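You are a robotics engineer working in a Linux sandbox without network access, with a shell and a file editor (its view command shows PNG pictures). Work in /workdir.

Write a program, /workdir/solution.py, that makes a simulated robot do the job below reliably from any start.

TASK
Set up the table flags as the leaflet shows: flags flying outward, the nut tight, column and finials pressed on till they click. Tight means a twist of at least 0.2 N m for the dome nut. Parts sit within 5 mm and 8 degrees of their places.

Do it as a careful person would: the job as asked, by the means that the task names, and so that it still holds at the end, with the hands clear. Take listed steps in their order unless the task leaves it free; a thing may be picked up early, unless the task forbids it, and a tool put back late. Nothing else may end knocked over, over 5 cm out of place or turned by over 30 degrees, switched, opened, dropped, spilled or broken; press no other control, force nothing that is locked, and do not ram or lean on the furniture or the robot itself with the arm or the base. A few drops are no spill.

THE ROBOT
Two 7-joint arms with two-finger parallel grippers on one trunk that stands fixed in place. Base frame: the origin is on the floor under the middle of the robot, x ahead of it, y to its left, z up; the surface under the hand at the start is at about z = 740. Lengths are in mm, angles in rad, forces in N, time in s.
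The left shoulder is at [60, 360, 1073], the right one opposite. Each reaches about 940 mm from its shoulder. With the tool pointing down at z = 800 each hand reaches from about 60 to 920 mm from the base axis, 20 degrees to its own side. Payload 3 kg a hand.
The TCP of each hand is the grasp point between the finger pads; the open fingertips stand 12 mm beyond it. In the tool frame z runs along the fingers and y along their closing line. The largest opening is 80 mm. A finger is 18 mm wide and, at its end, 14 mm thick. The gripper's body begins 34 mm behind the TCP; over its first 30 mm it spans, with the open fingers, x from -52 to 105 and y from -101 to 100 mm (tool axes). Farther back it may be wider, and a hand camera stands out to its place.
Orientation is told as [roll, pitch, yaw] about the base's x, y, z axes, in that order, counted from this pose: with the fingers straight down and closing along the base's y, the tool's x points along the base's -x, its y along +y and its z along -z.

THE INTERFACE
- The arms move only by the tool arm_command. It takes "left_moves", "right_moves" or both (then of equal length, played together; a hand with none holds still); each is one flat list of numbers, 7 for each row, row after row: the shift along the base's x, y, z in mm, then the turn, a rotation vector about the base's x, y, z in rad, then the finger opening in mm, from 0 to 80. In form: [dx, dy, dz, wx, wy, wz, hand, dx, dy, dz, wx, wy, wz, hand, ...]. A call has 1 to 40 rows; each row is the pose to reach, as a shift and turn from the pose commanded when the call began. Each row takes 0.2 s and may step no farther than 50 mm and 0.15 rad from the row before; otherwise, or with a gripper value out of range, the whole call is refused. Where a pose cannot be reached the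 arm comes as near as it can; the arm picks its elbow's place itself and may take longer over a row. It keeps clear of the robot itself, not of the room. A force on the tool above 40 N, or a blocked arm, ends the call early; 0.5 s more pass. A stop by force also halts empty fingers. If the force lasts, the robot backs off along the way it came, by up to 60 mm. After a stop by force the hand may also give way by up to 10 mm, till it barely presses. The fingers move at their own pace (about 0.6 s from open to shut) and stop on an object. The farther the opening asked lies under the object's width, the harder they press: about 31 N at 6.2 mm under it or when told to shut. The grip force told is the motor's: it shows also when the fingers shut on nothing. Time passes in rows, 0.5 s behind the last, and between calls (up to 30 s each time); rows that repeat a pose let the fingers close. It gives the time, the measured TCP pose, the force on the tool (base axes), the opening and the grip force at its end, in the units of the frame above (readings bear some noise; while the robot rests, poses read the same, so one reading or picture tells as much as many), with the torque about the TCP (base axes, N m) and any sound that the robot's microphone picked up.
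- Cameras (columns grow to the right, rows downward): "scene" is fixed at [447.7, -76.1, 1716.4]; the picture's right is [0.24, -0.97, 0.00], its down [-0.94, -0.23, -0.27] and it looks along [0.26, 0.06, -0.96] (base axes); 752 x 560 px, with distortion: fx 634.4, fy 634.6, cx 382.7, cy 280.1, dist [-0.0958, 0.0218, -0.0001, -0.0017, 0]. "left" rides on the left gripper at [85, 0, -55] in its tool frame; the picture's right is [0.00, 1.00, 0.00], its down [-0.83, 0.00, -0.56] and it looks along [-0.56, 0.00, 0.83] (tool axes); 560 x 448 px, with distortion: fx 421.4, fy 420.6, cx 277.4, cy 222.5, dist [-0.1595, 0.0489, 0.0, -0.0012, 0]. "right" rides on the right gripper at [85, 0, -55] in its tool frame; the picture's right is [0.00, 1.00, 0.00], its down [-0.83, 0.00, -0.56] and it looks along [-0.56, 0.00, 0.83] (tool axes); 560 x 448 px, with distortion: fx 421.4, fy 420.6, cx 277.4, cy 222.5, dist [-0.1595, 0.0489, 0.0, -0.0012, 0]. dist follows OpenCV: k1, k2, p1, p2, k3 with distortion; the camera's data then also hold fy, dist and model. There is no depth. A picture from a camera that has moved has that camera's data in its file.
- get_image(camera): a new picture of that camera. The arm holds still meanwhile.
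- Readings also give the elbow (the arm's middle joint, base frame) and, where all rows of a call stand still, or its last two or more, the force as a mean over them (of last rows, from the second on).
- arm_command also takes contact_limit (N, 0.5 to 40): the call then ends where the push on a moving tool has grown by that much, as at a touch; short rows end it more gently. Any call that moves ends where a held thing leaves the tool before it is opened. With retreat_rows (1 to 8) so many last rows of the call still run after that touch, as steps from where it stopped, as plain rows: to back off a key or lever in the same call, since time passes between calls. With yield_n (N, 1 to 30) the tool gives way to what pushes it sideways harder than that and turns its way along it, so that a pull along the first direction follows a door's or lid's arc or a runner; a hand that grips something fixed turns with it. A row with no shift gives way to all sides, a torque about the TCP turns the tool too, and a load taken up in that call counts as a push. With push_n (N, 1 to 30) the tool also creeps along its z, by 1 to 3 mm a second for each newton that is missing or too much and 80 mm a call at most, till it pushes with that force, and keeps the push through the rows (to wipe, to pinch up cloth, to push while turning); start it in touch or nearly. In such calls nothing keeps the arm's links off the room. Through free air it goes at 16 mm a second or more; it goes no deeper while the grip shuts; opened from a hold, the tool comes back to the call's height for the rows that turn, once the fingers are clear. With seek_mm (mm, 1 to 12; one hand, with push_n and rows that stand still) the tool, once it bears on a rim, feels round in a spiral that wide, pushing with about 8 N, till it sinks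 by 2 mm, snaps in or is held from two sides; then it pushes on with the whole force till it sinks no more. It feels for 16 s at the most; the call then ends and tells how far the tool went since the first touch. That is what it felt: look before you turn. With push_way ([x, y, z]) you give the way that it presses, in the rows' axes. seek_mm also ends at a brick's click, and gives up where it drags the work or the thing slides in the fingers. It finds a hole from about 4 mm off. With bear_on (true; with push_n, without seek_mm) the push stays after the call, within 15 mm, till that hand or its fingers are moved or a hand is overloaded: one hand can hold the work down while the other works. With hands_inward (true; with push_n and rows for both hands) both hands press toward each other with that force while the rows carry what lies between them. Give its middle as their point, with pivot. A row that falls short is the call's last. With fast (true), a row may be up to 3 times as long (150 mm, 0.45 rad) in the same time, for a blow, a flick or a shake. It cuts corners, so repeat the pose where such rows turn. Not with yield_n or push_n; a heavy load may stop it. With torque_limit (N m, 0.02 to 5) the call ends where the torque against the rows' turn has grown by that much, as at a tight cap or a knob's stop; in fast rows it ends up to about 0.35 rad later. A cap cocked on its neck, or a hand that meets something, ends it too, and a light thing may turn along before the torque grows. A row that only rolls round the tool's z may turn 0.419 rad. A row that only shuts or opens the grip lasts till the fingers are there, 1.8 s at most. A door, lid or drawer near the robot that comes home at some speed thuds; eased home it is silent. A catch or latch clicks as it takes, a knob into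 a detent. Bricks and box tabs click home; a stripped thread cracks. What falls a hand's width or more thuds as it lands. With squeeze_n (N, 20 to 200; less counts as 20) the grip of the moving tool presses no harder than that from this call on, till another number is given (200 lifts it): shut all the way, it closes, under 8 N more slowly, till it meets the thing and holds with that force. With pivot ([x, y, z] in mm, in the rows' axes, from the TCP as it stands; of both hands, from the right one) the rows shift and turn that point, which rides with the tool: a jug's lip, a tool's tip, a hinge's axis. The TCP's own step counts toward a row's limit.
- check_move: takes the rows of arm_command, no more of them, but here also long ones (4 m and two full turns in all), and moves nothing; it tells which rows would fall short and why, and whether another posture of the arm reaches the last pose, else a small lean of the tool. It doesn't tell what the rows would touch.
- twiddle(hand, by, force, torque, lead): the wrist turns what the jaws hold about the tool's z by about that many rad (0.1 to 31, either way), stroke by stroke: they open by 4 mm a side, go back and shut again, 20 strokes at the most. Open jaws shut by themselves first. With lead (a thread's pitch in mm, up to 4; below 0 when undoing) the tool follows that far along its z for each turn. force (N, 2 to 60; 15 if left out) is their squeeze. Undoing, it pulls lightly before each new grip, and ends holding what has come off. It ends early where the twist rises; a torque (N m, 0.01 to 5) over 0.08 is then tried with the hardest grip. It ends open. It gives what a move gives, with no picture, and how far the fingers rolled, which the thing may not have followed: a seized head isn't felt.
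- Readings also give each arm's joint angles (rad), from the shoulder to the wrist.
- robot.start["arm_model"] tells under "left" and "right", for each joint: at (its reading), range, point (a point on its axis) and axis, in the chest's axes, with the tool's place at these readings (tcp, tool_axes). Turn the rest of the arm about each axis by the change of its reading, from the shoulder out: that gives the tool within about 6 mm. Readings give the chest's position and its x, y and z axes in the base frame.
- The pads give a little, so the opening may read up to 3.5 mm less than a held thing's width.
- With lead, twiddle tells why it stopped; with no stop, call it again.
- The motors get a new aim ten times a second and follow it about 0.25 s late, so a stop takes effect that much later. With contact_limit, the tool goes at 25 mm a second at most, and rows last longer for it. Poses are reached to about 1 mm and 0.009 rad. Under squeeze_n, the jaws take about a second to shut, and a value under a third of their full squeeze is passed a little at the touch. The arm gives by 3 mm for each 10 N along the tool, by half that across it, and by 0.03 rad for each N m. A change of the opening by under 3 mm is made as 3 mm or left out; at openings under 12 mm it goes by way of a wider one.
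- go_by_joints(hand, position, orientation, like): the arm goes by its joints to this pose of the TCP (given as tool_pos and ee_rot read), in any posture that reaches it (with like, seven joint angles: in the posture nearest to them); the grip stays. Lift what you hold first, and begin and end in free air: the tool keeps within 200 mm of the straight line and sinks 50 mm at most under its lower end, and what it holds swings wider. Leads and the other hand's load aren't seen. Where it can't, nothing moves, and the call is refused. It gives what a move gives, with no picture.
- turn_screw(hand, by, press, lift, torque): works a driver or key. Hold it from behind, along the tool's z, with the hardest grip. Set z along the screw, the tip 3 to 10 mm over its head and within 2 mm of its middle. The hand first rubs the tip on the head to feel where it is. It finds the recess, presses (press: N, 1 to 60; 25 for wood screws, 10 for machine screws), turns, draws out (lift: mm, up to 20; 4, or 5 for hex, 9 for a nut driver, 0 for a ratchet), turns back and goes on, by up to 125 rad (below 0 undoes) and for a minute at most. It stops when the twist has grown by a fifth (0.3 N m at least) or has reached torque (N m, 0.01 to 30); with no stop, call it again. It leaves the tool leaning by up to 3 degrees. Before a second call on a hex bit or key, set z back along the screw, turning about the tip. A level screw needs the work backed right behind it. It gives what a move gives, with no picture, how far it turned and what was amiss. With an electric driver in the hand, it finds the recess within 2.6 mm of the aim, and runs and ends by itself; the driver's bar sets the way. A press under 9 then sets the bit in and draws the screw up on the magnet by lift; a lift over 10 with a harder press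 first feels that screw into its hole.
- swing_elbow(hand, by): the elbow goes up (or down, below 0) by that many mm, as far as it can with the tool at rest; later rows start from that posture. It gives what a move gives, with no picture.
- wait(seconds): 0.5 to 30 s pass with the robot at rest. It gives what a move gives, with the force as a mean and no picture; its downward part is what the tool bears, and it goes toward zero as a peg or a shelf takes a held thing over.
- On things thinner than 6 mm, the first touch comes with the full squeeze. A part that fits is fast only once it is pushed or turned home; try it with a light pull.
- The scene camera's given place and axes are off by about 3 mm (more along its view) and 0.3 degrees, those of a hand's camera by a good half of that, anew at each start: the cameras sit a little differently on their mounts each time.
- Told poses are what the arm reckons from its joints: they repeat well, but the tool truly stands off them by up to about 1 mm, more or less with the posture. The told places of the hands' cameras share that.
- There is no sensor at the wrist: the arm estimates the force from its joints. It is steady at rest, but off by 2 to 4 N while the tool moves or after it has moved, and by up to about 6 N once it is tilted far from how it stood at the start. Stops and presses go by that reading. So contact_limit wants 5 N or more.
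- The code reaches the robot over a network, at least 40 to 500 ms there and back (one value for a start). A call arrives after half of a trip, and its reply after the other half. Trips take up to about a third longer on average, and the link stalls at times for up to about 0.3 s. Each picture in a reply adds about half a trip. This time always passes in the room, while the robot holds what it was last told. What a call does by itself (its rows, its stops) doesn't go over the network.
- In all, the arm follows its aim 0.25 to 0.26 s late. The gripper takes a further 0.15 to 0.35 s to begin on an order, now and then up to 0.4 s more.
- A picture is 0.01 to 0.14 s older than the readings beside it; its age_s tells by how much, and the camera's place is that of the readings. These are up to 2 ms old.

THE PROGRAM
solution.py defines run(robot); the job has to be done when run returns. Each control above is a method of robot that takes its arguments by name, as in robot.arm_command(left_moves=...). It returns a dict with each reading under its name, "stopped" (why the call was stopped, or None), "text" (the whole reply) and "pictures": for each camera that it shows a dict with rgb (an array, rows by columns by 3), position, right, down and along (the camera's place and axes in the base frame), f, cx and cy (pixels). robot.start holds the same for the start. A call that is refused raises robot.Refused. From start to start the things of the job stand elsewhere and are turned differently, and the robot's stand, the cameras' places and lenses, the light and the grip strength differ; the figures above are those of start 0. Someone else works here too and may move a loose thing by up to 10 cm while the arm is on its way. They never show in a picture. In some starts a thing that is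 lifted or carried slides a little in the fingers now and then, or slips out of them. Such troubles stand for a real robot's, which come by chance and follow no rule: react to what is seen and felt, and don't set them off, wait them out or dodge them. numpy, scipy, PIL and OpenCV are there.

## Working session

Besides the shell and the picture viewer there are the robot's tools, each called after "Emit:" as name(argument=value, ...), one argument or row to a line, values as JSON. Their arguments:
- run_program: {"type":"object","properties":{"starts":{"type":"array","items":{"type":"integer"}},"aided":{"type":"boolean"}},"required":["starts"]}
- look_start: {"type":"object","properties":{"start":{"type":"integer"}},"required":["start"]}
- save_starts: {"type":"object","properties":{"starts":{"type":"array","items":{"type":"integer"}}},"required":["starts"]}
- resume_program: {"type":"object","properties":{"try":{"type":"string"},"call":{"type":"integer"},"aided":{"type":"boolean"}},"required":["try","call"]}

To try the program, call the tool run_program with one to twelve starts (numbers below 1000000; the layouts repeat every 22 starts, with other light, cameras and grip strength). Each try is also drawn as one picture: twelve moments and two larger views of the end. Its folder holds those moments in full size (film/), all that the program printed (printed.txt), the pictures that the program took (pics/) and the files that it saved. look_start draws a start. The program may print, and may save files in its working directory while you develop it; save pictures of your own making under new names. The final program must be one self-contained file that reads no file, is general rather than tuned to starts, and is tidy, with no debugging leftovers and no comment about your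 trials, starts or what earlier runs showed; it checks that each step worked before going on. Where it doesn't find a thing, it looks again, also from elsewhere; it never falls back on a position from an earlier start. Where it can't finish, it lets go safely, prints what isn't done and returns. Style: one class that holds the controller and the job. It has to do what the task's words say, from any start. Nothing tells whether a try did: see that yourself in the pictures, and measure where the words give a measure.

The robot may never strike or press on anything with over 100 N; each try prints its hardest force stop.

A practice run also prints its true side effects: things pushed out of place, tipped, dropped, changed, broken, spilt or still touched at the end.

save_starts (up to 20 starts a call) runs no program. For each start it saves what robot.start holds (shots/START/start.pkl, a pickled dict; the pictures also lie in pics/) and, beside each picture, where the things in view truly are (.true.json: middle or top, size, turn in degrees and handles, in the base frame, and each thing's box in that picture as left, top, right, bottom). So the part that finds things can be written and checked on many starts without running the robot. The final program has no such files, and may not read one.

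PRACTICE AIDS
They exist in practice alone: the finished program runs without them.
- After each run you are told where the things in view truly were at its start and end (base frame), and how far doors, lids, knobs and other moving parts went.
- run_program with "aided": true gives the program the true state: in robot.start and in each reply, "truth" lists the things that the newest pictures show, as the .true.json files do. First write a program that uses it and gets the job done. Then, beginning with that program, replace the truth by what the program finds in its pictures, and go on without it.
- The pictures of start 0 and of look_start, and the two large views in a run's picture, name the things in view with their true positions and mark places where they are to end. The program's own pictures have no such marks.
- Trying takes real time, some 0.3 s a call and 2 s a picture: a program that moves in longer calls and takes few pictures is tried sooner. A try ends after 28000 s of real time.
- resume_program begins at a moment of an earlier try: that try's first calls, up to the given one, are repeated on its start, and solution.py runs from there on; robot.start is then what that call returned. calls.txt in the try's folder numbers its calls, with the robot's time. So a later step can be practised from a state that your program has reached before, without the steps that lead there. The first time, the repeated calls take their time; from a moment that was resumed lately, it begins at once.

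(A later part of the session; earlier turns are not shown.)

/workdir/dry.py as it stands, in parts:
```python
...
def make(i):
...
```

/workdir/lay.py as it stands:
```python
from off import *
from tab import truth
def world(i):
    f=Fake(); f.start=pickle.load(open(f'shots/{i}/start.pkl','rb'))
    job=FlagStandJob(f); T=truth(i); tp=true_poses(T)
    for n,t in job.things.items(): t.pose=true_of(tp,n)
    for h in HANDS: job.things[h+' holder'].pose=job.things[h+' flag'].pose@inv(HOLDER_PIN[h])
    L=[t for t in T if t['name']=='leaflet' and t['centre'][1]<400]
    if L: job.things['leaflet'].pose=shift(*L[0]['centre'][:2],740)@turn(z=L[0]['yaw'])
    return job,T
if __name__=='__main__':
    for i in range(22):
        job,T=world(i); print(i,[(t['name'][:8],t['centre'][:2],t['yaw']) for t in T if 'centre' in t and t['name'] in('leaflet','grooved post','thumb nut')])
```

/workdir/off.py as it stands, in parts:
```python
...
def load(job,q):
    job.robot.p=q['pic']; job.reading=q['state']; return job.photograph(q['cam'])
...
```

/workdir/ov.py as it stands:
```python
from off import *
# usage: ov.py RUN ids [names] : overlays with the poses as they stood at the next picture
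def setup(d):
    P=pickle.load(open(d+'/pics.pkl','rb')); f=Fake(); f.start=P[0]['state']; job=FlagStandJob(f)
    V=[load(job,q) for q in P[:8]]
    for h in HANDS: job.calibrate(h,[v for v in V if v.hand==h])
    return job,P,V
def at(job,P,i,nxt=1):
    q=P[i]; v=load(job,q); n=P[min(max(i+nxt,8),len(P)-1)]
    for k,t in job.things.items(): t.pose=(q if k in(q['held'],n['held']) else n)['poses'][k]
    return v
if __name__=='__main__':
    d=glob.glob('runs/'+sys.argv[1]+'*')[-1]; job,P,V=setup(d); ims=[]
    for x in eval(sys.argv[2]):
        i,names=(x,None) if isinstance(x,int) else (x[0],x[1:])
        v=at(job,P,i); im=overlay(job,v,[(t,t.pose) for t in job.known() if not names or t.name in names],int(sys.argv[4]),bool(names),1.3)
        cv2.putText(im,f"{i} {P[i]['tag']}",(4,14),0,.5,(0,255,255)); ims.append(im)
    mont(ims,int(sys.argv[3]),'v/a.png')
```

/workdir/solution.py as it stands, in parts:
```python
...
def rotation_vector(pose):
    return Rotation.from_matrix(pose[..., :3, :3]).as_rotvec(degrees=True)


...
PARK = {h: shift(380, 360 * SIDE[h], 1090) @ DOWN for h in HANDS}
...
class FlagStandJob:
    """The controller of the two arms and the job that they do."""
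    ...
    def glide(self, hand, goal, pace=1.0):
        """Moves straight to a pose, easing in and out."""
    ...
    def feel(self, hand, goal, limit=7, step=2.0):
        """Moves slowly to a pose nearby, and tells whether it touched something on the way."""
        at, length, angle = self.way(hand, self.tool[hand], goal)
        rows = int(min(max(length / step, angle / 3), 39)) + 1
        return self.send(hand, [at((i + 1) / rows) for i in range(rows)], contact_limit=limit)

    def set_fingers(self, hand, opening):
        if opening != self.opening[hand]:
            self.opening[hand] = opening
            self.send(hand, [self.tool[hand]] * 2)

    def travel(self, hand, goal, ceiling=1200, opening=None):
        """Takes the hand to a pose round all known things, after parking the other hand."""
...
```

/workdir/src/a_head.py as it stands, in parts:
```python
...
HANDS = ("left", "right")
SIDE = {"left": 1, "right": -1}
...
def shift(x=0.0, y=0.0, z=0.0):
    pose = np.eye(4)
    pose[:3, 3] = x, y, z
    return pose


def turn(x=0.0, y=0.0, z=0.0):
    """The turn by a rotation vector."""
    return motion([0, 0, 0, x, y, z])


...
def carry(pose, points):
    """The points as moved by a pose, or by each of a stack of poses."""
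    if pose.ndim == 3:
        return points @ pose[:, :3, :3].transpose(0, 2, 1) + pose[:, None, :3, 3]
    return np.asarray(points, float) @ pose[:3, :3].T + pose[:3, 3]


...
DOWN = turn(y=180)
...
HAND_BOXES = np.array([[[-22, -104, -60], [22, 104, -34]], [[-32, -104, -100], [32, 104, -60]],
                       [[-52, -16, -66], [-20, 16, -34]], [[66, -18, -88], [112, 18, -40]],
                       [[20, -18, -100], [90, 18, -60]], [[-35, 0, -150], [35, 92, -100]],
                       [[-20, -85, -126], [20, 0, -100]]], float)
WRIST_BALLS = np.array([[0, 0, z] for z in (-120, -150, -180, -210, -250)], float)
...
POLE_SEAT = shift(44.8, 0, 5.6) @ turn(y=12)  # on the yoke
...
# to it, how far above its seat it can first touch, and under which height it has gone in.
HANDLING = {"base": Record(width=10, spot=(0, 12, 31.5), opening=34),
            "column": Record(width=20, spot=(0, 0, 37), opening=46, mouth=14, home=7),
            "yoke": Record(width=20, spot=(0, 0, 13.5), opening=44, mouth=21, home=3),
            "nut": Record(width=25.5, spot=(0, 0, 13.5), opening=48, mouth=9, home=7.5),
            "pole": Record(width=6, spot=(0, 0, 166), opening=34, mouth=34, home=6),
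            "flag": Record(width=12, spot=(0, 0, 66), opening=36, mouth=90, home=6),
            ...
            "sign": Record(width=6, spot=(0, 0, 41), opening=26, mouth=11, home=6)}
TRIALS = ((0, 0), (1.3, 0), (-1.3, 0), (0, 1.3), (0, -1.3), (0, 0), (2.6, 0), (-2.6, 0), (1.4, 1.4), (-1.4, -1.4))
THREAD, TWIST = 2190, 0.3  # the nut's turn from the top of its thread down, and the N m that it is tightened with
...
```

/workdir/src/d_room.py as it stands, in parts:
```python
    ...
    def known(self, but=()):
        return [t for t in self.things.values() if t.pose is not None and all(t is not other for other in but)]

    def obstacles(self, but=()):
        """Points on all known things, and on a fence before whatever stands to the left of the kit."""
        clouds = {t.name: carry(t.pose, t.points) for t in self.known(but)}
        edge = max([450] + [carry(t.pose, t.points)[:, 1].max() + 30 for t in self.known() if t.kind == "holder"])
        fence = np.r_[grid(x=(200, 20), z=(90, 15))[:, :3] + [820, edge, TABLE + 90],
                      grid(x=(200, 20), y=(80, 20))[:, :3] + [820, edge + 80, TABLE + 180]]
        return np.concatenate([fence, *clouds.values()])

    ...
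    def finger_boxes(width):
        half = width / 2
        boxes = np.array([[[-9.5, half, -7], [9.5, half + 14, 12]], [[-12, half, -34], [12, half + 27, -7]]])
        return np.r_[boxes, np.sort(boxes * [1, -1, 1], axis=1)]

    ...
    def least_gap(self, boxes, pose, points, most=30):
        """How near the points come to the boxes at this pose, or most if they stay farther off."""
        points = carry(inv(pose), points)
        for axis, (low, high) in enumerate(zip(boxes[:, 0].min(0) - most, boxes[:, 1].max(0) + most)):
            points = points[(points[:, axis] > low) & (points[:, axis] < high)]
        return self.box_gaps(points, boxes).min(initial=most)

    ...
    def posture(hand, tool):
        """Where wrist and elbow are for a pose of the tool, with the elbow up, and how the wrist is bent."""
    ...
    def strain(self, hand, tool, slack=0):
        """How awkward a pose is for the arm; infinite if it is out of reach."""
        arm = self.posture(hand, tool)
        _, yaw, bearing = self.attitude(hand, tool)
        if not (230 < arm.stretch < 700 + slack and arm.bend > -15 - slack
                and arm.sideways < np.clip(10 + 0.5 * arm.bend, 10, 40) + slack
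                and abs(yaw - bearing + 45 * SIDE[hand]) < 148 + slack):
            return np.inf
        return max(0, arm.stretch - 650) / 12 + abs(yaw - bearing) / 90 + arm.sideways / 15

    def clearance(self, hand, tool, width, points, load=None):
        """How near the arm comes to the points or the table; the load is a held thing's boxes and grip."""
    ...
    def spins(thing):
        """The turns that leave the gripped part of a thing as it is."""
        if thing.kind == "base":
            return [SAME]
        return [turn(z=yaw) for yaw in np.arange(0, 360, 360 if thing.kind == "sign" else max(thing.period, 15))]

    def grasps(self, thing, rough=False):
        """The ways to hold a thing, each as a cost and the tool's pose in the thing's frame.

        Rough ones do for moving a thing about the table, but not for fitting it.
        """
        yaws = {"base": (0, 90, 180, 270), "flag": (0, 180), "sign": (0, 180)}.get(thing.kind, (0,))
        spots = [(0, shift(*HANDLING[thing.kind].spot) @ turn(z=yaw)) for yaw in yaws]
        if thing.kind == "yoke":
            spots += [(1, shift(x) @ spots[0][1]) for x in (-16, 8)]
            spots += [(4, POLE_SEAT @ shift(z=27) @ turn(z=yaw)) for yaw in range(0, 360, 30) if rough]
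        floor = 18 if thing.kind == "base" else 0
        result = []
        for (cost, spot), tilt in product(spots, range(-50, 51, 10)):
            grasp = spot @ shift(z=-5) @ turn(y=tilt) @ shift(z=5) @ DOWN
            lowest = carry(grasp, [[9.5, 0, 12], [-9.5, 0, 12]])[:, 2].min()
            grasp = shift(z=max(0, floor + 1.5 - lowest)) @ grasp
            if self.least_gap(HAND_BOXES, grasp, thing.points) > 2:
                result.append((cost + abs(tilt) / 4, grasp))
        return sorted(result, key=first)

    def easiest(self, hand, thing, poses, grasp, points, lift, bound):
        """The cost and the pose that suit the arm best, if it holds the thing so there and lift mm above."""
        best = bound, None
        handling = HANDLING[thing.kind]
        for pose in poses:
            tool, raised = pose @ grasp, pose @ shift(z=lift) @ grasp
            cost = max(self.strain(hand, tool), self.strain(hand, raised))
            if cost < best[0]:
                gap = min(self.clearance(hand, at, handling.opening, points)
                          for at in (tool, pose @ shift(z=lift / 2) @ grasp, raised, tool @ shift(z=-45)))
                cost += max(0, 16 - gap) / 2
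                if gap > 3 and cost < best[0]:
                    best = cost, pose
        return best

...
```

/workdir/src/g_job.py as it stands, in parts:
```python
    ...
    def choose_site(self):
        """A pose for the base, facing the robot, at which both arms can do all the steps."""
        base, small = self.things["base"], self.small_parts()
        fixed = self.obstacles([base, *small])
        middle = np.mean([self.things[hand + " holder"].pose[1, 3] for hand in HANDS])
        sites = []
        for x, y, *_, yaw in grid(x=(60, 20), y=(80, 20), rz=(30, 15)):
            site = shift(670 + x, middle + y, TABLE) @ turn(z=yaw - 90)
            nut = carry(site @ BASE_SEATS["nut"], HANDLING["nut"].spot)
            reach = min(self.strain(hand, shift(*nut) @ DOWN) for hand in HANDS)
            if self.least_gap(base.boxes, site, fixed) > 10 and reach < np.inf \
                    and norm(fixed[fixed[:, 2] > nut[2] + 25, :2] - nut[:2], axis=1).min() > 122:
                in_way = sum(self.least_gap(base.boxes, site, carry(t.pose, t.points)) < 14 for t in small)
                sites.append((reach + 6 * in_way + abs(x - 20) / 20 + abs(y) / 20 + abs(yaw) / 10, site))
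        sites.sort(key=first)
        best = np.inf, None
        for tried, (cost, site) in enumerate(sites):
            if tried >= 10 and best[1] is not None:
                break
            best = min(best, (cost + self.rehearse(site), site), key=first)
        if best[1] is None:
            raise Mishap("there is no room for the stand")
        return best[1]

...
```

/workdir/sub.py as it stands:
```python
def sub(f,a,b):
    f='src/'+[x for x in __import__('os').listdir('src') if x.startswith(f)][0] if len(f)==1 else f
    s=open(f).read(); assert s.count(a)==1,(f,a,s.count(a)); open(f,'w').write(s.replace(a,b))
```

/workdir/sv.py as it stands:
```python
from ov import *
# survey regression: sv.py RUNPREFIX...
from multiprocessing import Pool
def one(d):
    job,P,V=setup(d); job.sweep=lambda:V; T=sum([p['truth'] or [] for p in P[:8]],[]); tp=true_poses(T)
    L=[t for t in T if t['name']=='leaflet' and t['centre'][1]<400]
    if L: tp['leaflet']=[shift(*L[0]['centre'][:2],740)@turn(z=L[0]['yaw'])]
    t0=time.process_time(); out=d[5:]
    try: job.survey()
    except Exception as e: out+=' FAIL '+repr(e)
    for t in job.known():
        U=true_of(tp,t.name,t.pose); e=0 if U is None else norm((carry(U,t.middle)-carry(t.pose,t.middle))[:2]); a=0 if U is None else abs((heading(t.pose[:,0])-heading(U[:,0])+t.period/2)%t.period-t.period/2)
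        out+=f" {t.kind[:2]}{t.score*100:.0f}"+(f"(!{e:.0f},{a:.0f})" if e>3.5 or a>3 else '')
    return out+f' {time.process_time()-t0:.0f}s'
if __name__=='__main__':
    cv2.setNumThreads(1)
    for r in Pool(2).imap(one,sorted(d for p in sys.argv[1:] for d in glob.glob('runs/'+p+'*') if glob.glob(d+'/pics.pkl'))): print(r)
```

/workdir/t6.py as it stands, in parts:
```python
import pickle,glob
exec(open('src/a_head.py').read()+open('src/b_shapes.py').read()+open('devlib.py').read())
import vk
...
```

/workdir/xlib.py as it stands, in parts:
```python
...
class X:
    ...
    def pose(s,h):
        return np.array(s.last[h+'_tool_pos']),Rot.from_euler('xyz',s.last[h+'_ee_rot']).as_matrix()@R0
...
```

Emit:
run_program(
  starts=[51,52,55,56,57,58,59,60,61,62,64,65],
  aided=true,
)

```text
start 51: the program ran to its end; ended at 53 s after 21 calls; force stops 0; side effects: none; picture: runs/022_start51/film.png
truly, at the start (base frame, mm): flag stand base middle [727.0, 16.0, 756.0], turned -90.0 degrees; two socket yoke middle [587.0, 58.0, 760.0], turned -30.0 degrees; flag pole middle [769.0, 210.0, 847.0], turned -97.0 degrees; blue flag middle [721.0, 268.0, 789.0], turned 83.0 degrees; flag pole middle [823.0, -143.0, 847.0], turned -73.0 degrees; red flag middle [785.0, -204.0, 789.0], turned -73.0 degrees; welcome sign middle [674.0, 268.0, 770.0], turned -97.0 degrees; square column middle [669.0, 379.0, 773.0], turned 56.0 degrees; dome nut middle [825.0, 46.0, 750.0], turned 99.0 degrees; spear finial middle [584.0, 151.0, 755.0], turned 6.0 degrees; spear finial middle [634.0, -254.0, 755.0], turned -140.0 degrees; flag holder middle [725.0, 262.0, 763.0], turned -97.0 degrees; grooved post middle [775.0, 581.0, 834.0], turned -90.0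 degrees; grooved post middle [775.0, 646.0, 834.0], turned -90.0 degrees
truly, at the end (base frame, mm): flag stand base middle [727.0, 16.0, 756.0], turned -90.0 degrees; two socket yoke middle [587.0, 58.0, 760.0], turned -30.0 degrees; flag pole middle [769.0, 210.0, 847.0], turned -97.0 degrees; blue flag middle [721.0, 268.0, 789.0], turned 83.0 degrees; flag pole middle [823.0, -143.0, 847.0], turned -73.0 degrees; red flag middle [785.0, -204.0, 789.0], turned -73.0 degrees; welcome sign middle [674.0, 268.0, 770.0], turned -97.0 degrees; square column middle [669.0, 379.0, 773.0], turned 56.0 degrees; dome nut middle [825.0, 46.0, 750.0], turned 99.0 degrees; spear finial middle [584.0, 151.0, 755.0], turned 6.0 degrees; spear finial middle [634.0, -254.0, 755.0], turned -140.0 degrees; flag holder middle [788.0, -198.0, 763.0], turned -73.0 degrees

start 52: the program ran to its end; ended at 53 s after 21 calls; force stops 0; side effects: none; picture: runs/022_start52/film.png
truly, at the start (base frame, mm): flag stand base middle [739.0, -9.0, 756.0], turned 163.0 degrees; two socket yoke middle [599.0, 182.0, 760.0], turned -13.0 degrees; flag pole middle [801.0, 168.0, 847.0], turned -102.0 degrees; blue flag middle [758.0, 230.0, 789.0], turned 78.0 degrees; flag pole middle [706.0, -183.0, 847.0], turned -52.0 degrees; red flag middle [692.0, -254.0, 789.0], turned -52.0 degrees; welcome sign middle [711.0, 235.0, 770.0], turned -102.0 degrees; square column middle [826.0, 105.0, 773.0], turned 125.0 degrees; dome nut middle [540.0, 7.0, 750.0], turned 148.0 degrees; spear finial middle [570.0, 121.0, 755.0], turned 75.0 degrees; spear finial middle [644.0, -118.0, 755.0], turned 49.0 degrees; flag holder middle [762.0, 224.0, 763.0], turned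 -102.0 degrees; flag holder middle [693.0, -247.0, 763.0], turned -52.0 degrees; grooved post middle [775.0, 531.0, 834.0], turned -90.0 degrees; thumb nut middle [655.0, 530.0, 748.0], turned 180.0 degrees
truly, at the end (base frame, mm): flag stand base middle [739.0, -9.0, 756.0], turned 163.0 degrees; two socket yoke middle [599.0, 182.0, 760.0], turned -13.0 degrees; flag pole middle [801.0, 168.0, 847.0], turned -102.0 degrees; blue flag middle [758.0, 230.0, 789.0], turned 78.0 degrees; flag pole middle [706.0, -183.0, 847.0], turned -52.0 degrees; red flag middle [692.0, -254.0, 789.0], turned -52.0 degrees; welcome sign middle [711.0, 235.0, 770.0], turned -102.0 degrees; square column middle [826.0, 105.0, 773.0], turned 125.0 degrees; dome nut middle [540.0, 7.0, 750.0], turned 148.0 degrees; spear finial middle [570.0, 121.0, 755.0], turned 75.0 degrees; spear finial middle [644.0, -118.0, 755.0], turned 49.0 degrees; flag holder middle [693.0, -247.0, 763.0], turned -52.0 degrees; leaflet middle [1030.0, -64.0, 873.0], turned -88.0 degrees

start 55: the program ran to its end; ended at 49 s after 21 calls; force stops 0; side effects: none; picture: runs/022_start55/film.png
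truly, at the start (base frame, mm): flag stand base middle [738.0, 18.0, 756.0], turned -90.0 degrees; two socket yoke middle [575.0, 101.0, 760.0], turned 92.0 degrees; flag pole middle [736.0, 233.0, 847.0], turned -77.0 degrees; blue flag middle [671.0, 272.0, 789.0], turned 103.0 degrees; flag pole middle [814.0, -127.0, 847.0], turned -90.0 degrees; red flag middle [760.0, -174.0, 789.0], turned -90.0 degrees; welcome sign middle [627.0, 257.0, 770.0], turned -77.0 degrees; square column middle [555.0, 199.0, 773.0], turned -69.0 degrees; dome nut middle [646.0, 94.0, 750.0], turned -90.0 degrees; spear finial middle [576.0, -78.0, 755.0], turned 176.0 degrees; spear finial middle [823.0, 86.0, 755.0], turned 102.0 degrees; flag holder middle [677.0, 268.0, 763.0], turned -77.0 degrees; flag holder middle [765.0, -170.0, 763.0], turned -90.0 degrees
truly, at the end (base frame, mm): flag stand base middle [738.0, 18.0, 756.0], turned -90.0 degrees; two socket yoke middle [575.0, 101.0, 760.0], turned 92.0 degrees; flag pole middle [736.0, 233.0, 847.0], turned -77.0 degrees; blue flag middle [671.0, 272.0, 789.0], turned 103.0 degrees; flag pole middle [814.0, -127.0, 847.0], turned -90.0 degrees; red flag middle [760.0, -174.0, 789.0], turned -90.0 degrees; welcome sign middle [627.0, 257.0, 770.0], turned -77.0 degrees; square column middle [555.0, 199.0, 773.0], turned -69.0 degrees; dome nut middle [646.0, 94.0, 750.0], turned -90.0 degrees; spear finial middle [576.0, -78.0, 755.0], turned 176.0 degrees; spear finial middle [823.0, 86.0, 755.0], turned 102.0 degrees; flag holder middle [765.0, -170.0, 763.0], turned -90.0 degrees; leaflet middle [1014.0, -33.0, 873.0], turned -101.0 degrees

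start 56: the program ran to its end; ended at 55 s after 21 calls; force stops 0; side effects: none; picture: runs/022_start56/film.png
truly, at the start (base frame, mm): flag stand base middle [767.0, -35.0, 756.0], turned 30.0 degrees; two socket yoke middle [592.0, -105.0, 760.0], turned 160.0 degrees; flag pole middle [802.0, 128.0, 847.0], turned -99.0 degrees; blue flag middle [757.0, 189.0, 789.0], turned 81.0 degrees; flag pole middle [802.0, -226.0, 847.0], turned -73.0 degrees; red flag middle [764.0, -288.0, 789.0], turned -73.0 degrees; welcome sign middle [710.0, 192.0, 770.0], turned -99.0 degrees; square column middle [615.0, 111.0, 773.0], turned -152.0 degrees; dome nut middle [833.0, -155.0, 750.0], turned 101.0 degrees; spear finial middle [643.0, 15.0, 755.0], turned 178.0 degrees; spear finial middle [655.0, -186.0, 755.0], turned 15.0 degrees; flag holder middle [761.0, 183.0, 763.0], turned -99.0 degrees; flag holder middle [767.0, -282.0, 763.0], turned -73.0 degrees; grooved post middle [775.0, 481.0, 834.0], turned -90.0 degrees; thumb nut middle [655.0, 480.0, 748.0], turned 180.0 degrees
truly, at the end (base frame, mm): flag stand base middle [767.0, -35.0, 756.0], turned 30.0 degrees; two socket yoke middle [592.0, -105.0, 760.0], turned 160.0 degrees; flag pole middle [802.0, 128.0, 847.0], turned -99.0 degrees; blue flag middle [757.0, 189.0, 789.0], turned 81.0 degrees; flag pole middle [802.0, -226.0, 847.0], turned -73.0 degrees; red flag middle [764.0, -288.0, 789.0], turned -73.0 degrees; welcome sign middle [710.0, 192.0, 770.0], turned -99.0 degrees; square column middle [615.0, 111.0, 773.0], turned -152.0 degrees; dome nut middle [833.0, -155.0, 750.0], turned 101.0 degrees; spear finial middle [643.0, 15.0, 755.0], turned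 178.0 degrees; spear finial middle [655.0, -186.0, 755.0], turned 15.0 degrees; flag holder middle [767.0, -282.0, 763.0], turned -73.0 degrees

start 57: the program ran to its end; ended at 50 s after 21 calls; force stops 0; side effects: none; picture: runs/022_start57/film.png
truly, at the start (base frame, mm): flag stand base middle [746.0, 42.0, 756.0], turned 112.0 degrees; two socket yoke middle [566.0, 126.0, 760.0], turned -66.0 degrees; flag pole middle [794.0, 216.0, 847.0], turned -100.0 degrees; blue flag middle [749.0, 276.0, 789.0], turned 80.0 degrees; flag pole middle [816.0, -124.0, 847.0], turned -90.0 degrees; red flag middle [762.0, -171.0, 789.0], turned -90.0 degrees; welcome sign middle [702.0, 279.0, 770.0], turned -100.0 degrees; square column middle [604.0, 333.0, 773.0], turned -26.0 degrees; dome nut middle [862.0, 135.0, 750.0], turned -55.0 degrees; spear finial middle [639.0, 239.0, 755.0], turned -85.0 degrees; spear finial middle [618.0, -274.0, 755.0], turned -174.0 degrees; flag holder middle [767.0, -167.0, 763.0], turned -90.0 degrees; flag holder middle [753.0, 271.0, 763.0], turned -100.0 degrees
truly, at the end (base frame, mm): flag stand base middle [746.0, 42.0, 756.0], turned 112.0 degrees; two socket yoke middle [566.0, 126.0, 760.0], turned -66.0 degrees; flag pole middle [794.0, 216.0, 847.0], turned -100.0 degrees; blue flag middle [749.0, 276.0, 789.0], turned 80.0 degrees; flag pole middle [816.0, -124.0, 847.0], turned -90.0 degrees; red flag middle [762.0, -171.0, 789.0], turned -90.0 degrees; welcome sign middle [702.0, 279.0, 770.0], turned -100.0 degrees; square column middle [604.0, 333.0, 773.0], turned -26.0 degrees; dome nut middle [862.0, 135.0, 750.0], turned -55.0 degrees; spear finial middle [639.0,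 239.0, 755.0], turned -85.0 degrees; spear finial middle [618.0, -274.0, 755.0], turned -174.0 degrees; flag holder middle [767.0, -167.0, 763.0], turned -90.0 degrees

start 58: the program ran to its end; ended at 50 s after 21 calls; force stops 0; side effects: none; picture: runs/022_start58/film.png
truly, at the start (base frame, mm): flag stand base middle [738.0, -10.0, 756.0], turned -90.0 degrees; two socket yoke middle [589.0, 23.0, 760.0], turned -80.0 degrees; flag pole middle [812.0, 155.0, 847.0], turned -111.0 degrees; blue flag middle [780.0, 224.0, 789.0], turned 69.0 degrees; flag pole middle [794.0, -195.0, 847.0], turned -94.0 degrees; red flag middle [736.0, -238.0, 789.0], turned -94.0 degrees; welcome sign middle [734.0, 236.0, 770.0], turned -111.0 degrees; square column middle [884.0, 10.0, 773.0], turned -92.0 degrees; dome nut middle [596.0, -274.0, 750.0], turned -102.0 degrees; spear finial middle [666.0, 90.0, 755.0], turned -90.0 degrees; spear finial middle [819.0, 23.0, 755.0], turned -14.0 degrees; flag holder middle [742.0, -234.0, 763.0], turned -94.0 degrees; flag holder middle [783.0, 217.0, 763.0], turned -111.0 degrees
truly, at the end (base frame, mm): flag stand base middle [738.0, -10.0, 756.0], turned -90.0 degrees; two socket yoke middle [589.0, 23.0, 760.0], turned -80.0 degrees; flag pole middle [812.0, 155.0, 847.0], turned -111.0 degrees; blue flag middle [780.0, 224.0, 789.0], turned 69.0 degrees; flag pole middle [794.0, -195.0, 847.0], turned -94.0 degrees; red flag middle [736.0, -238.0, 789.0], turned -94.0 degrees; welcome sign middle [734.0, 236.0, 770.0], turned -111.0 degrees; square column middle [884.0, 10.0, 773.0], turned -92.0 degrees; dome nut middle [596.0, -274.0, 750.0], turned -102.0 degrees; spear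 finial middle [666.0, 90.0, 755.0], turned -90.0 degrees; spear finial middle [819.0, 23.0, 755.0], turned -14.0 degrees; flag holder middle [742.0, -234.0, 763.0], turned -94.0 degrees; leaflet middle [1047.0, -26.0, 873.0], turned -97.0 degrees

start 59: the program ran to its end; ended at 49 s after 21 calls; force stops 0; side effects: none; picture: runs/022_start59/film.png
truly, at the start (base frame, mm): flag stand base middle [741.0, -51.0, 756.0], turned -97.0 degrees; two socket yoke middle [555.0, 163.0, 760.0], turned 85.0 degrees; flag pole middle [765.0, 164.0, 847.0], turned -62.0 degrees; blue flag middle [693.0, 185.0, 789.0], turned 118.0 degrees; flag pole middle [691.0, -240.0, 847.0], turned -81.0 degrees; red flag middle [644.0, -295.0, 789.0], turned -81.0 degrees; welcome sign middle [654.0, 159.0, 770.0], turned -62.0 degrees; square column middle [800.0, -180.0, 773.0], turned -16.0 degrees; dome nut middle [598.0, -176.0, 750.0], turned -85.0 degrees; spear finial middle [568.0, -108.0, 755.0], turned 67.0 degrees; spear finial middle [591.0, -28.0, 755.0], turned 4.0 degrees; flag holder middle [700.0, 183.0, 763.0], turned -62.0 degrees; flag holder middle [649.0, -289.0, 763.0], turned -81.0 degrees; grooved post middle [775.0, 481.0, 834.0], turned -90.0 degrees
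truly, at the end (base frame, mm): flag stand base middle [741.0, -51.0, 756.0], turned -97.0 degrees; two socket yoke middle [555.0, 163.0, 760.0], turned 85.0 degrees; flag pole middle [765.0, 164.0, 847.0], turned -62.0 degrees; blue flag middle [693.0, 185.0, 789.0], turned 118.0 degrees; flag pole middle [691.0, -240.0, 847.0], turned -81.0 degrees; red flag middle [644.0, -295.0, 789.0], turned -81.0 degrees; welcome sign middle [654.0, 159.0, 770.0], turned -62.0 degrees; square column middle [800.0, -180.0, 773.0], turned -16.0 degrees; dome nut middle [598.0, -176.0, 750.0], turned -85.0 degrees; spear finial middle [568.0, -108.0, 755.0], turned 67.0 degrees; spear finial middle [591.0, -28.0, 755.0], turned 4.0 degrees; flag holder middle [649.0, -289.0, 763.0], turned -81.0 degrees; leaflet middle [1024.0, -36.0, 873.0], turned -97.0 degrees

start 60: the program ran to its end; ended at 50 s after 21 calls; force stops 0; side effects: none; picture: runs/022_start60/film.png
truly, at the start (base frame, mm): flag stand base middle [765.0, 42.0, 756.0], turned -26.0 degrees; two socket yoke middle [601.0, 162.0, 760.0], turned 103.0 degrees; flag pole middle [832.0, 230.0, 847.0], turned -72.0 degrees; blue flag middle [764.0, 262.0, 789.0], turned 108.0 degrees; flag pole middle [774.0, -120.0, 847.0], turned -85.0 degrees; red flag middle [724.0, -172.0, 789.0], turned -85.0 degrees; welcome sign middle [721.0, 243.0, 770.0], turned -72.0 degrees; square column middle [546.0, 110.0, 773.0], turned 75.0 degrees; dome nut middle [559.0, -270.0, 750.0], turned -89.0 degrees; spear finial middle [742.0, 387.0, 755.0], turned -32.0 degrees; spear finial middle [863.0, -143.0, 755.0], turned -46.0 degrees; flag holder middle [729.0, -167.0, 763.0], turned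 -85.0 degrees; flag holder middle [770.0, 259.0, 763.0], turned -72.0 degrees
truly, at the end (base frame, mm): flag stand base middle [765.0, 42.0, 756.0], turned -26.0 degrees; two socket yoke middle [601.0, 162.0, 760.0], turned 103.0 degrees; flag pole middle [832.0, 230.0, 847.0], turned -72.0 degrees; blue flag middle [764.0, 262.0, 789.0], turned 108.0 degrees; flag pole middle [774.0, -120.0, 847.0], turned -85.0 degrees; red flag middle [724.0, -172.0, 789.0], turned -85.0 degrees; welcome sign middle [721.0, 243.0, 770.0], turned -72.0 degrees; square column middle [546.0, 110.0, 773.0], turned 75.0 degrees; dome nut middle [559.0, -270.0, 750.0], turned -89.0 degrees; spear finial middle [742.0, 387.0, 755.0], turned -32.0 degrees; spear finial middle [863.0, -143.0, 755.0], turned -46.0 degrees; flag holder middle [729.0, -167.0, 763.0], turned -85.0 degrees

start 61: the program ran to its end; ended at 49 s after 21 calls; force stops 0; side effects: none; picture: runs/022_start61/film.png
truly, at the start (base frame, mm): flag stand base middle [735.0, -72.0, 756.0], turned 166.0 degrees; two socket yoke middle [551.0, 94.0, 760.0], turned -65.0 degrees; flag pole middle [814.0, 133.0, 847.0], turned -75.0 degrees; blue flag middle [748.0, 169.0, 789.0], turned 105.0 degrees; flag pole middle [836.0, -276.0, 847.0], turned -108.0 degrees; red flag middle [770.0, -304.0, 789.0], turned -108.0 degrees; welcome sign middle [704.0, 152.0, 770.0], turned -75.0 degrees; square column middle [762.0, 46.0, 773.0], turned -151.0 degrees; dome nut middle [555.0, -272.0, 750.0], turned -9.0 degrees; spear finial middle [841.0, 32.0, 755.0], turned 28.0 degrees; spear finial middle [578.0, -178.0, 755.0], turned 46.0 degrees; flag holder middle [754.0, 166.0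, 763.0], turned -75.0 degrees
truly, at the end (base frame, mm): flag stand base middle [735.0, -72.0, 756.0], turned 166.0 degrees; two socket yoke middle [551.0, 94.0, 760.0], turned -65.0 degrees; flag pole middle [814.0, 133.0, 847.0], turned -75.0 degrees; blue flag middle [748.0, 169.0, 789.0], turned 105.0 degrees; flag pole middle [836.0, -276.0, 847.0], turned -108.0 degrees; red flag middle [770.0, -304.0, 789.0], turned -108.0 degrees; welcome sign middle [704.0, 152.0, 770.0], turned -75.0 degrees; square column middle [762.0, 46.0, 773.0], turned -151.0 degrees; dome nut middle [555.0, -272.0, 750.0], turned -9.0 degrees; spear finial middle [841.0, 32.0, 755.0], turned 28.0 degrees; spear finial middle [578.0, -178.0, 755.0], turned 46.0 degrees; flag holder middle [776.0, -301.0, 763.0], turned -108.0 degrees; leaflet middle [1049.0, -15.0, 873.0], turned -97.0 degrees

start 62: the program ran to its end; ended at 49 s after 21 calls; force stops 0; side effects: none; picture: runs/022_start62/film.png
truly, at the start (base frame, mm): flag stand base middle [730.0, 27.0, 756.0], turned -99.0 degrees; two socket yoke middle [592.0, 186.0, 760.0], turned 122.0 degrees; flag pole middle [806.0, 204.0, 847.0], turned -76.0 degrees; blue flag middle [740.0, 241.0, 789.0], turned 104.0 degrees; flag pole middle [763.0, -136.0, 847.0], turned -83.0 degrees; red flag middle [715.0, -189.0, 789.0], turned -83.0 degrees; welcome sign middle [696.0, 225.0, 770.0], turned -76.0 degrees; square column middle [597.0, -240.0, 773.0], turned -116.0 degrees; dome nut middle [583.0, 88.0, 750.0], turned -145.0 degrees; spear finial middle [884.0, 31.0, 755.0], turned 134.0 degrees; spear finial middle [640.0, 73.0, 755.0], turned -20.0 degrees; flag holder middle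 [719.0, -184.0, 763.0], turned -83.0 degrees; flag holder middle [746.0, 238.0, 763.0], turned -76.0 degrees
truly, at the end (base frame, mm): flag stand base middle [730.0, 27.0, 756.0], turned -99.0 degrees; two socket yoke middle [592.0, 186.0, 760.0], turned 122.0 degrees; flag pole middle [806.0, 204.0, 847.0], turned -76.0 degrees; blue flag middle [740.0, 241.0, 789.0], turned 104.0 degrees; flag pole middle [763.0, -136.0, 847.0], turned -83.0 degrees; red flag middle [715.0, -189.0, 789.0], turned -83.0 degrees; welcome sign middle [696.0, 225.0, 770.0], turned -76.0 degrees; square column middle [597.0, -240.0, 773.0], turned -116.0 degrees; dome nut middle [583.0, 88.0, 750.0], turned -145.0 degrees; spear finial middle [884.0, 31.0, 755.0], turned 134.0 degrees; spear finial middle [640.0, 73.0, 755.0], turned -20.0 degrees; flag holder middle [719.0, -184.0, 763.0], turned -83.0 degrees; leaflet middle [1053.0, -32.0, 873.0], turned -85.0 degrees

start 64: the program ran to its end; ended at 49 s after 21 calls; force stops 0; side effects: none; picture: runs/022_start64/film.png
truly, at the start (base frame, mm): flag stand base middle [723.0, -62.0, 756.0], turned 141.0 degrees; two socket yoke middle [560.0, 122.0, 760.0], turned -142.0 degrees; flag pole middle [759.0, 130.0, 847.0], turned -97.0 degrees; blue flag middle [712.0, 188.0, 789.0], turned 83.0 degrees; flag pole middle [856.0, -212.0, 847.0], turned -71.0 degrees; red flag middle [820.0, -274.0, 789.0], turned -71.0 degrees; welcome sign middle [664.0, 189.0, 770.0], turned -97.0 degrees; square column middle [591.0, -276.0, 773.0], turned 68.0 degrees; dome nut middle [545.0, -213.0, 750.0], turned 106.0 degrees; spear finial middle [897.0, -59.0, 755.0], turned 12.0 degrees; spear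 finial middle [553.0, 24.0, 755.0], turned 53.0 degrees; flag holder middle [716.0, 183.0, 763.0], turned -97.0 degrees; grooved post middle [775.0, 481.0, 834.0], turned -90.0 degrees; thumb nut middle [655.0, 480.0, 748.0], turned -180.0 degrees; grooved post middle [775.0, 546.0, 834.0], turned -90.0 degrees; peg holder middle [775.0, 515.0, 760.0], turned -90.0 degrees
truly, at the end (base frame, mm): flag stand base middle [723.0, -62.0, 756.0], turned 141.0 degrees; two socket yoke middle [560.0, 122.0, 760.0], turned -142.0 degrees; flag pole middle [759.0, 130.0, 847.0], turned -97.0 degrees; blue flag middle [712.0, 188.0, 789.0], turned 83.0 degrees; flag pole middle [856.0, -212.0, 847.0], turned -71.0 degrees; red flag middle [820.0, -274.0, 789.0], turned -71.0 degrees; welcome sign middle [664.0, 189.0, 770.0], turned -97.0 degrees; square column middle [591.0, -276.0, 773.0], turned 68.0 degrees; dome nut middle [545.0, -213.0, 750.0], turned 106.0 degrees; spear finial middle [897.0, -59.0, 755.0], turned 12.0 degrees; spear finial middle [553.0, 24.0, 755.0], turned 53.0 degrees; flag holder middle [823.0, -268.0, 763.0], turned -71.0 degrees; leaflet middle [1039.0, -138.0, 873.0], turned -93.0 degrees

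start 65: the program ran to its end; ended at 54 s after 21 calls; force stops 0; side effects: none; picture: runs/022_start65/film.png
truly, at the start (base frame, mm): flag stand base middle [706.0, 55.0, 756.0], turned -91.0 degrees; two socket yoke middle [833.0, 133.0, 760.0], turned -60.0 degrees; flag pole middle [678.0, 209.0, 847.0], turned -117.0 degrees; blue flag middle [653.0, 280.0, 789.0], turned 63.0 degrees; flag pole middle [697.0, -149.0, 847.0], turned -99.0 degrees; red flag middle [636.0, -187.0, 789.0], turned -99.0 degrees; welcome sign middle [609.0, 297.0, 770.0], turned -117.0 degrees; square column middle [544.0, -29.0, 773.0], turned 99.0 degrees; dome nut middle [852.0, 20.0, 750.0], turned 118.0 degrees; spear finial middle [535.0, 98.0, 755.0], turned 161.0 degrees; spear finial middle [530.0, -104.0, 755.0], turned 26.0 degrees; flag holder middle [641.0, -183.0, 763.0], turned -99.0 degrees; flag holder middle [655.0, 273.0, 763.0], turned -117.0 degrees; grooved post middle [775.0, 581.0, 834.0], turned -90.0 degrees; thumb nut middle [655.0, 580.0, 748.0], turned 180.0 degrees
truly, at the end (base frame, mm): flag stand base middle [706.0, 55.0, 756.0], turned -91.0 degrees; two socket yoke middle [833.0, 133.0, 760.0], turned -60.0 degrees; flag pole middle [678.0, 209.0, 847.0], turned -117.0 degrees; blue flag middle [653.0, 280.0, 789.0], turned 63.0 degrees; flag pole middle [697.0, -149.0, 847.0], turned -99.0 degrees; red flag middle [636.0, -187.0, 789.0], turned -99.0 degrees; welcome sign middle [609.0, 297.0, 770.0], turned -117.0 degrees; square column middle [544.0, -29.0, 773.0], turned 99.0 degrees; dome nut middle [852.0, 20.0, 750.0], turned 118.0 degrees; spear finial middle [535.0, 98.0, 755.0], turned 161.0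 degrees; spear finial middle [530.0, -104.0, 755.0], turned 26.0 degrees; flag holder middle [641.0, -183.0, 763.0], turned -99.0 degrees; flag holder middle [655.0, 273.0, 763.0], turned -117.0 degrees
```

```bash
cd /workdir && cat > leaf.py <<'E'
import glob,pickle,os
for d in sorted(glob.glob('runs/0[2-9]*')):
    if os.path.exists(d+'/pics.pkl') and not os.path.exists(d+'/leaf.txt'):
        L=[t for p in pickle.load(open(d+'/pics.pkl','rb'))[:8] for t in p['truth'] or [] if t['name']=='leaflet' and t['centre'][1]<400]
        if L: open(d+'/leaf.txt','w').write(str((*L[0]['centre'][:2],L[0]['yaw']))); print(int(d.split('start')[1])%22,open(d+'/leaf.txt').read(),end='; ')
E
python3 leaf.py; export OMP_NUM_THREADS=1 OPENBLAS_NUM_THREADS=1; echo; python3 sv.py 022; python3 dry.py "[3,5,7,8,11,12,13,14,16,17,18,20,21]"
```

```text
6 (998.0, 48.0, -93.0); 0 (981.0, -75.0, -86.0); 1 (1009.0, -45.0, -84.0); 2 (1085.0, -171.0, -79.0); 3 (1064.0, 226.0, -92.0); 4 (1050.0, 98.0, -96.0); 5 (1045.0, -53.0, -83.0); 7 (1004.0, 135.0, -94.0); 8 (1030.0, -64.0, -88.0); 11 (1014.0, -33.0, -101.0); 12 (1023.0, 49.0, -80.0); 13 (1061.0, 96.0, -84.0); 14 (1047.0, -26.0, -97.0); 15 (1024.0, -36.0, -97.0); 16 (1042.0, 72.0, -88.0); 17 (1049.0, -15.0, -97.0); 18 (1053.0, -32.0, -85.0); 20 (1039.0, -138.0, -93.0); 21 (1065.0, 3.0, -92.0); 
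022_start51 ba65 co31 yo71 nu37 si65 le53 fi52 po43 fl66 ho58 fi45 po34 fl57 ho55 9s
022_start52 ba65 co33 yo72 nu36 si54 le61 fi48 po44 fl71 ho57 fi44 po31 fl59 ho50 9s
022_start55 ba58 co35 yo69 nu39 si62 le56 fi45 po35 fl69 ho55 fi45 po35 fl51 ho48 9s
022_start56 ba63 co32 yo70 nu34 si70 le60 fi49 po44 fl70 ho57 fi46 po32 fl53 ho54 8s
022_start57 ba63 co37 yo75 nu35 si69 le71 fi48 po42 fl69 ho59 fi46 po43 fl62 ho62 10s
022_start58 ba62 co32 yo71 nu42 si63 le61 fi46 po42 fl66 ho53 fi46 po33 fl61 ho56 9s
022_start59 ba66 co30 yo72 nu36 si72 le64 fi45 po43 fl71 ho55 fi42 po30 fl62 ho51 8s
022_start60 FAIL Mishap('the left pole is not to be seen') ba63 le65 fl63 ho29(!11,1) fl61 ho58 7s
022_start61 ba63 co31 yo73 nu29 si70 le69(!4,0) fi55 po40 fl71 ho56 fi45 po42 fl56 ho56 8s
022_start62 ba61 co27(!4,0) yo66 nu29(!5,0) si62 le70 fi49 po42 fl70 ho53 fi44 po33 fl54 ho50 10s
022_start64 ba60 co29(!2,3) yo70 nu32 si67 le70 fi48 po42 fl73 ho54 fi45 po38 fl56 ho53 8s
022_start65 ba62 co39 yo72 nu36 si62 le81(!4,0) fi49 po40 fl75 ho56 fi47 po31 fl62 ho52 10s
3 8s bas:L7/10>710,104,-120 col:L1/0 !!no hand can get at the yoke !!no hand can get at the yoke FAIL Mishap('no hand can get at the yoke')
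5 6s bas:R6/10>690,-56,-75 !!no hand can get at the column !!no hand can get at the column FAIL Mishap('no hand can get at the column')
7 7s bas:L4/0>710,11,-90 !!no hand can get at the column !!no hand can get at the column FAIL Mishap('no hand can get at the column')
8 7s bas:R3/0>690,-11,-105 !!no hand can get at the column !!no hand can get at the column FAIL Mishap('no hand can get at the column')
11 12s bas:L4/10>730,30,-90 col:L3/0 yok:L6/0 nut:L3/0 !!no hand can get at the left finial !!no hand can get at the left finial FAIL Mishap('no hand can get at the left finial')
12 12s bas:R5/0>710,-89,-75 col:R0/0 yok:R3/0 !!no hand can get at the nut !!no hand can get at the nut FAIL Mishap('no hand can get at the nut')
13 9s bas:L3/0>690,52,-105 col:L1/0 yok:L3/0 !!no hand can get at the nut !!no hand can get at the nut FAIL Mishap('no hand can get at the nut')
14 5s bas:R4/0>690,-28,-90 !!no hand can get at the column !!no hand can get at the column FAIL Mishap('no hand can get at the column')
16 11s bas:L4/0>690,6,-90 col:L2/0 yok:L3/0 nut:R2/0 !!no hand can get at the right finial !!no hand can get at the right finial FAIL Mishap('no hand can get at the right finial')
17 10s bas:R1/0>690,-68,-105 col:L8/10 yok:R3/0 nut:R2/0 !!no hand can get at the left finial !!no hand can get at the left finial FAIL Mishap('no hand can get at the left finial')
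18 9s bas:L3/10>710,7,-105 col:R3/0 yok:L10/0 nut:L3/0 !!no hand can get at the right finial !!no hand can get at the right finial FAIL Mishap('no hand can get at the right finial')
20 8s bas:R2/0>690,-43,-75 col:R0/0 yok:R3/0 nut:R2/0 !!no hand can get at the right finial !!no hand can get at the right finial FAIL Mishap('no hand can get at the right finial')
21 6s bas:L0/0>690,45,-105 col:L1/0 !!no hand can get at the yoke !!no hand can get at the yoke FAIL Mishap('no hand can get at the yoke')
```

```bash
cd /workdir && cat > t11.py <<'E'
from dry import *
CASES={3:'yoke',5:'column',7:'column',8:'column',11:'left finial',12:'nut',13:'nut',14:'column',16:'right finial',17:'left finial',18:'right finial',20:'right finial',21:'yoke'}
def parts(job,hand,tool,width,pts):
    body = np.sort(HAND_BOXES * [1, SIDE[hand], 1], axis=1); arm=job.posture(hand,tool)
    fo = arm.wrist + np.linspace(0, 0.5, 5)[:, None] * (arm.elbow - arm.wrist)
    d={f'box{i}':job.least_gap(body[i:i+1],tool,pts) for i in range(7)}; d['fing']=job.least_gap(job.finger_boxes(width),tool,pts)
    d['wrist']=cdist(pts,carry(tool,WRIST_BALLS)).min()-51; d['fore']=cdist(pts,fo).min()-62; d['fore2']=cdist(pts,fo+75*arm.inward).min()-60
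    k=min(d,key=d.get); return d[k],k
def case(i):
    job=make(i); t=job.things[CASES[i]]; pts=job.obstacles([t]); H=HANDLING[t.kind]; R=[]
    for (c,g),h,s in product(job.grasps(t,True),HANDS,job.spins(t)):
        tool=t.pose@s@g
        if job.strain(h,tool)<np.inf: R.append((job.clearance(h,tool,H.opening,pts),h,tool))
    out=f'{i} {t.name} {t.pose[:2,3]} n={len(R)}'
    if R:
        gap,h,tool=max(R,key=first); a=job.posture(h,tool)
        out+=f" best {gap:.0f} {h} tilt {np.degrees(np.arccos(-tool[2,2])):.0f} str {a.stretch:.0f} bend {a.bend:.0f} side {a.sideways:.0f} "+str([(o.name,k,round(g)) for o in job.known([t]) for g,k in [parts(job,h,tool,H.opening,carry(o.pose,o.points))] if g<8])
    return out
for r in Pool(2).imap(case,CASES): print(r)
job=make(0)
for r in (700,740,780,800,820,840,860,880,900): print(r,[t for t in range(0,70,5) if job.strain('left',shift(60+r,360,755)@turn(y=-t)@DOWN)<np.inf])
print(job.robot.start['arm_model']['left'])
E
export OMP_NUM_THREADS=1 OPENBLAS_NUM_THREADS=1; python3 t11.py
```

```text
3 yoke [913. 305.] n=12 best 11 left tilt 32 str 686 bend 16 side 8 []
5 column [893.  91.] n=0
7 column [669. 379.] n=21 best -5 left tilt 30 str 624 bend 70 side 15 [('left flag', 'box2', -2)]
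8 column [826. 105.] n=7 best -6 left tilt 20 str 690 bend 42 side 17 [('base', 'box3', 7), ('left pole', 'box1', 1), ('left flag', 'box0', -6)]
11 left finial [823.  86.] n=29 best 12 left tilt 20 str 682 bend 32 side 11 []
12 nut [ 833. -155.] n=42 best 2 right tilt 20 str 696 bend 46 side 19 [('right flag', 'box0', 7), ('right holder', 'fing', 2)]
13 nut [862. 135.] n=25 best 10 left tilt 20 str 695 bend 32 side 2 []
14 column [884.  10.] n=0
16 right finial [ 863. -143.] n=18 best -1 right tilt 20 str 695 bend 33 side 5 [('right pole', 'box1', -1), ('right flag', 'box3', 7), ('right holder', 'box3', 4)]
17 left finial [841.  32.] n=15 best -7 left tilt 30 str 690 bend 18 side 5 [('base', 'box0', 7), ('column', 'box2', 1), ('left pole', 'box6', -7)]
18 right finial [885.  31.] n=0
20 right finial [897. -60.] n=0
21 yoke [833. 133.] n=49 best 16 left tilt 20 str 692 bend 56 side 20 []
700 [0, 5, 10, 15, 20, 25, 30, 35]
740 [0, 5, 10, 15, 20, 25, 30, 35]
780 [5, 10, 15, 20, 25, 30, 35, 40]
800 [10, 15, 20, 25, 30, 35, 40, 45]
820 [15, 20, 25, 30, 35, 40, 45]
840 [25, 30, 35, 40, 45, 50]
860 [35, 40, 45, 50, 55]
880 []
900 []
{'at': [0.26005, -0.01187, 0.08744, 2.23524, 0.0014, 0.91839, 0.34627], 'range': [[-2.86234, 2.86234], [-1.72788, 1.72788], [-2.86234, 2.86234], [0.10472, 3.03687], [-2.86234, 2.86234], [-0.57596, 3.12414], [-3.64774, 2.07694]], 'point': [[60.0, 360.0, 0.0], [60.0, 360.0, 0.0], [56.4, 361.0, 316.0], [134.0, 332.9, 316.9], [468.0, 212.1, 149.3], [468.0, 212.1, 149.3], [550.7, 182.2, 42.2]], 'axis': [[0.0, 0.0, -1.0], [0.2571, 0.9664, 0.0], [0.0114, -0.003, -0.9999], [0.3406, 0.9402, 0.001], [-0.7471, 0.27, 0.6074], [0.3398, 0.9405, 0.0], [0.0003, -0.0001, 1.0]], 'slides': [False, False, False, False, False, False, False], 'tcp': [550.6, 182.2, -57.8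], 'tool_axes': [[-1.0, 0.0004, 0.0003], [0.0004, 1.0, 0.0001], [-0.0003, 0.0001, -1.0]]}
```

```bash
cd /workdir && python3 - <<'E'
from sub import sub
s=open('src/d_room.py').read()
a=s.index('        yaws = {"base"'); b=s.index('    def easiest(')
s=s[:a]+'''        yaws = {"base": (0, 90, 180, 270), "flag": (0, 180), "sign": (0, 180)}.get(thing.kind, (0,))
        spots = [(0, shift(*HANDLING[thing.kind].spot) @ turn(z=yaw), 0) for yaw in yaws]
        if thing.kind == "yoke":
            spots += [(1, shift(x) @ spots[0][1], 0) for x in (-16, 8)]
        if rough:
            spots += [(4, spot @ turn(z=yaw), 7) for spot, yaws in TIP_SPOTS[thing.kind] for yaw in yaws]
        floor = 18 if thing.kind == "base" else 0
        result = []
        for (cost, spot, corner), tilt in product(spots, range(-50, 51, 5 if rough else 10)):
            grasp = spot @ turn(y=tilt) @ shift(corner * np.sin(np.radians(tilt)), 0, 5.5) @ DOWN
            lowest = carry(grasp, [[9.5, 0, 12], [-9.5, 0, 12]])[:, 2].min()
            grasp = shift(z=max(0, floor + 1.5 - lowest)) @ grasp
            if self.least_gap(HAND_BOXES, grasp, thing.points) > 2:
                result.append((cost + abs(tilt) / 4, grasp))
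        return sorted(result, key=first)

'''+s[b:]
open('src/d_room.py','w').write(s)
sub('d','230 < arm.stretch < 700 + slack and','230 < arm.stretch < 712 + slack / 4 and')
sub('d','return max(0, arm.stretch - 650) / 12 +','return max(0, (arm.stretch - 650) / 12, (arm.stretch - 690) / 1.5) +')
s=open('src/a_head.py').read()
for a,b in (('12, 31.5','12, 26'),('0, 37)','0, 31.5)'),('0, 13.5)','0, 8)'),('0, 166)','0, 160)'),('0, 66)','0, 60)'),('0, 15)','0, 9.5)'),('0, 41)','0, 35.5)')):
    assert a in s,a; s=s.replace('spot=(0, '+a,'spot=(0, '+b)
s=s.replace('TRIALS =','''TIP_SPOTS = {"column": [(shift(z=40), [0]), (shift(z=62), range(0, 90, 15))], "nut": [(shift(z=9), [0])],
             "yoke": [(POLE_SEAT @ shift(z=27), range(0, 360, 20))], "finial": [(shift(z=19), [0])]}
TRIALS =''')
open('src/a_head.py','w').write(s)
sub('g','HANDLING["nut"].spot)','[0, 0, 13.5])')
E
export OMP_NUM_THREADS=1 OPENBLAS_NUM_THREADS=1; sed -i '/^job=make(0)/,$d' t11.py; sed -i 's/H.opening/H.width+12/g' t11.py; python3 t11.py
```

```text
3 yoke [913. 305.] n=46 best 21 left tilt 28 str 710 bend 39 side 21 []
5 column [893.  91.] n=33 best 5 left tilt 30 str 709 bend 31 side 12 [('left pole', 'box6', 5)]
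7 column [669. 379.] n=378 best 22 left tilt 5 str 523 bend 32 side 5 []
8 column [826. 105.] n=154 best 17 left tilt 30 str 694 bend 48 side 29 []
11 left finial [823.  86.] n=164 best 21 left tilt 10 str 698 bend 46 side 3 []
12 nut [ 833. -155.] n=208 best 14 right tilt 30 str 712 bend 57 side 30 []
13 nut [862. 135.] n=119 best 18 left tilt 15 str 707 bend 42 side 2 []
14 column [884.  10.] n=14 best 30 right tilt 50 str 711 bend 3 side 4 []
16 right finial [ 863. -143.] n=99 best 3 right tilt 15 str 703 bend 41 side 0 [('right pole', 'wrist', 3), ('right flag', 'box3', 5)]
17 left finial [841.  32.] n=120 best 6 left tilt 20 str 709 bend 37 side 3 [('column', 'box2', 6), ('left pole', 'box1', 6)]
18 right finial [885.  31.] n=6 best 6 left tilt 45 str 712 bend 7 side 8 []
20 right finial [897. -60.] n=0
21 yoke [833. 133.] n=184 best 24 left tilt 32 str 686 bend 52 side 32 []
```

```bash
cd /workdir && cat > x1.py <<'E'

np.set_printoptions(precision=2, suppress=True, linewidth=200)
def run(robot):
    j = FlagStandJob(robot); h='right'
    j.travel(h, PARK[h]); j.travel('left', PARK['left']); j.set_fingers(h,26)
    b=19.7
    def pose(r,z,t): return shift(60,-360,0)@turn(z=b)@shift(r,0,z)@turn(y=-t)@DOWN
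    j.glide(h,pose(700,1080,20)); j.glide(h,pose(760,1060,40)); j.glide(h,pose(800,900,44)); j.glide(h,pose(850,810,44))
    for t in (44,38):
      for r in (880,890,895,899,902,905,908,912,880):
        g=pose(r,810,t); s=j.tool[h]
        txt=robot.check_move(right_moves=[*(g-s)[:3,3],*np.radians(rotation_vector(g@inv(s))),26])['text']
        st=j.feel(h,g,10,4)
        print(t,r,round(j.posture(h,g).stretch,1),st,(j.tool[h]-g)[:3,3],rotation_vector(j.tool[h]@inv(g)),j.reading['right_force'],j.reading['right_joint angles'][3],txt[:90] if 'short' in txt else '')
    j.glide(h,pose(800,900,44))
E
cat src/*.py x1.py > solution.py
```

```text
(no output)
```

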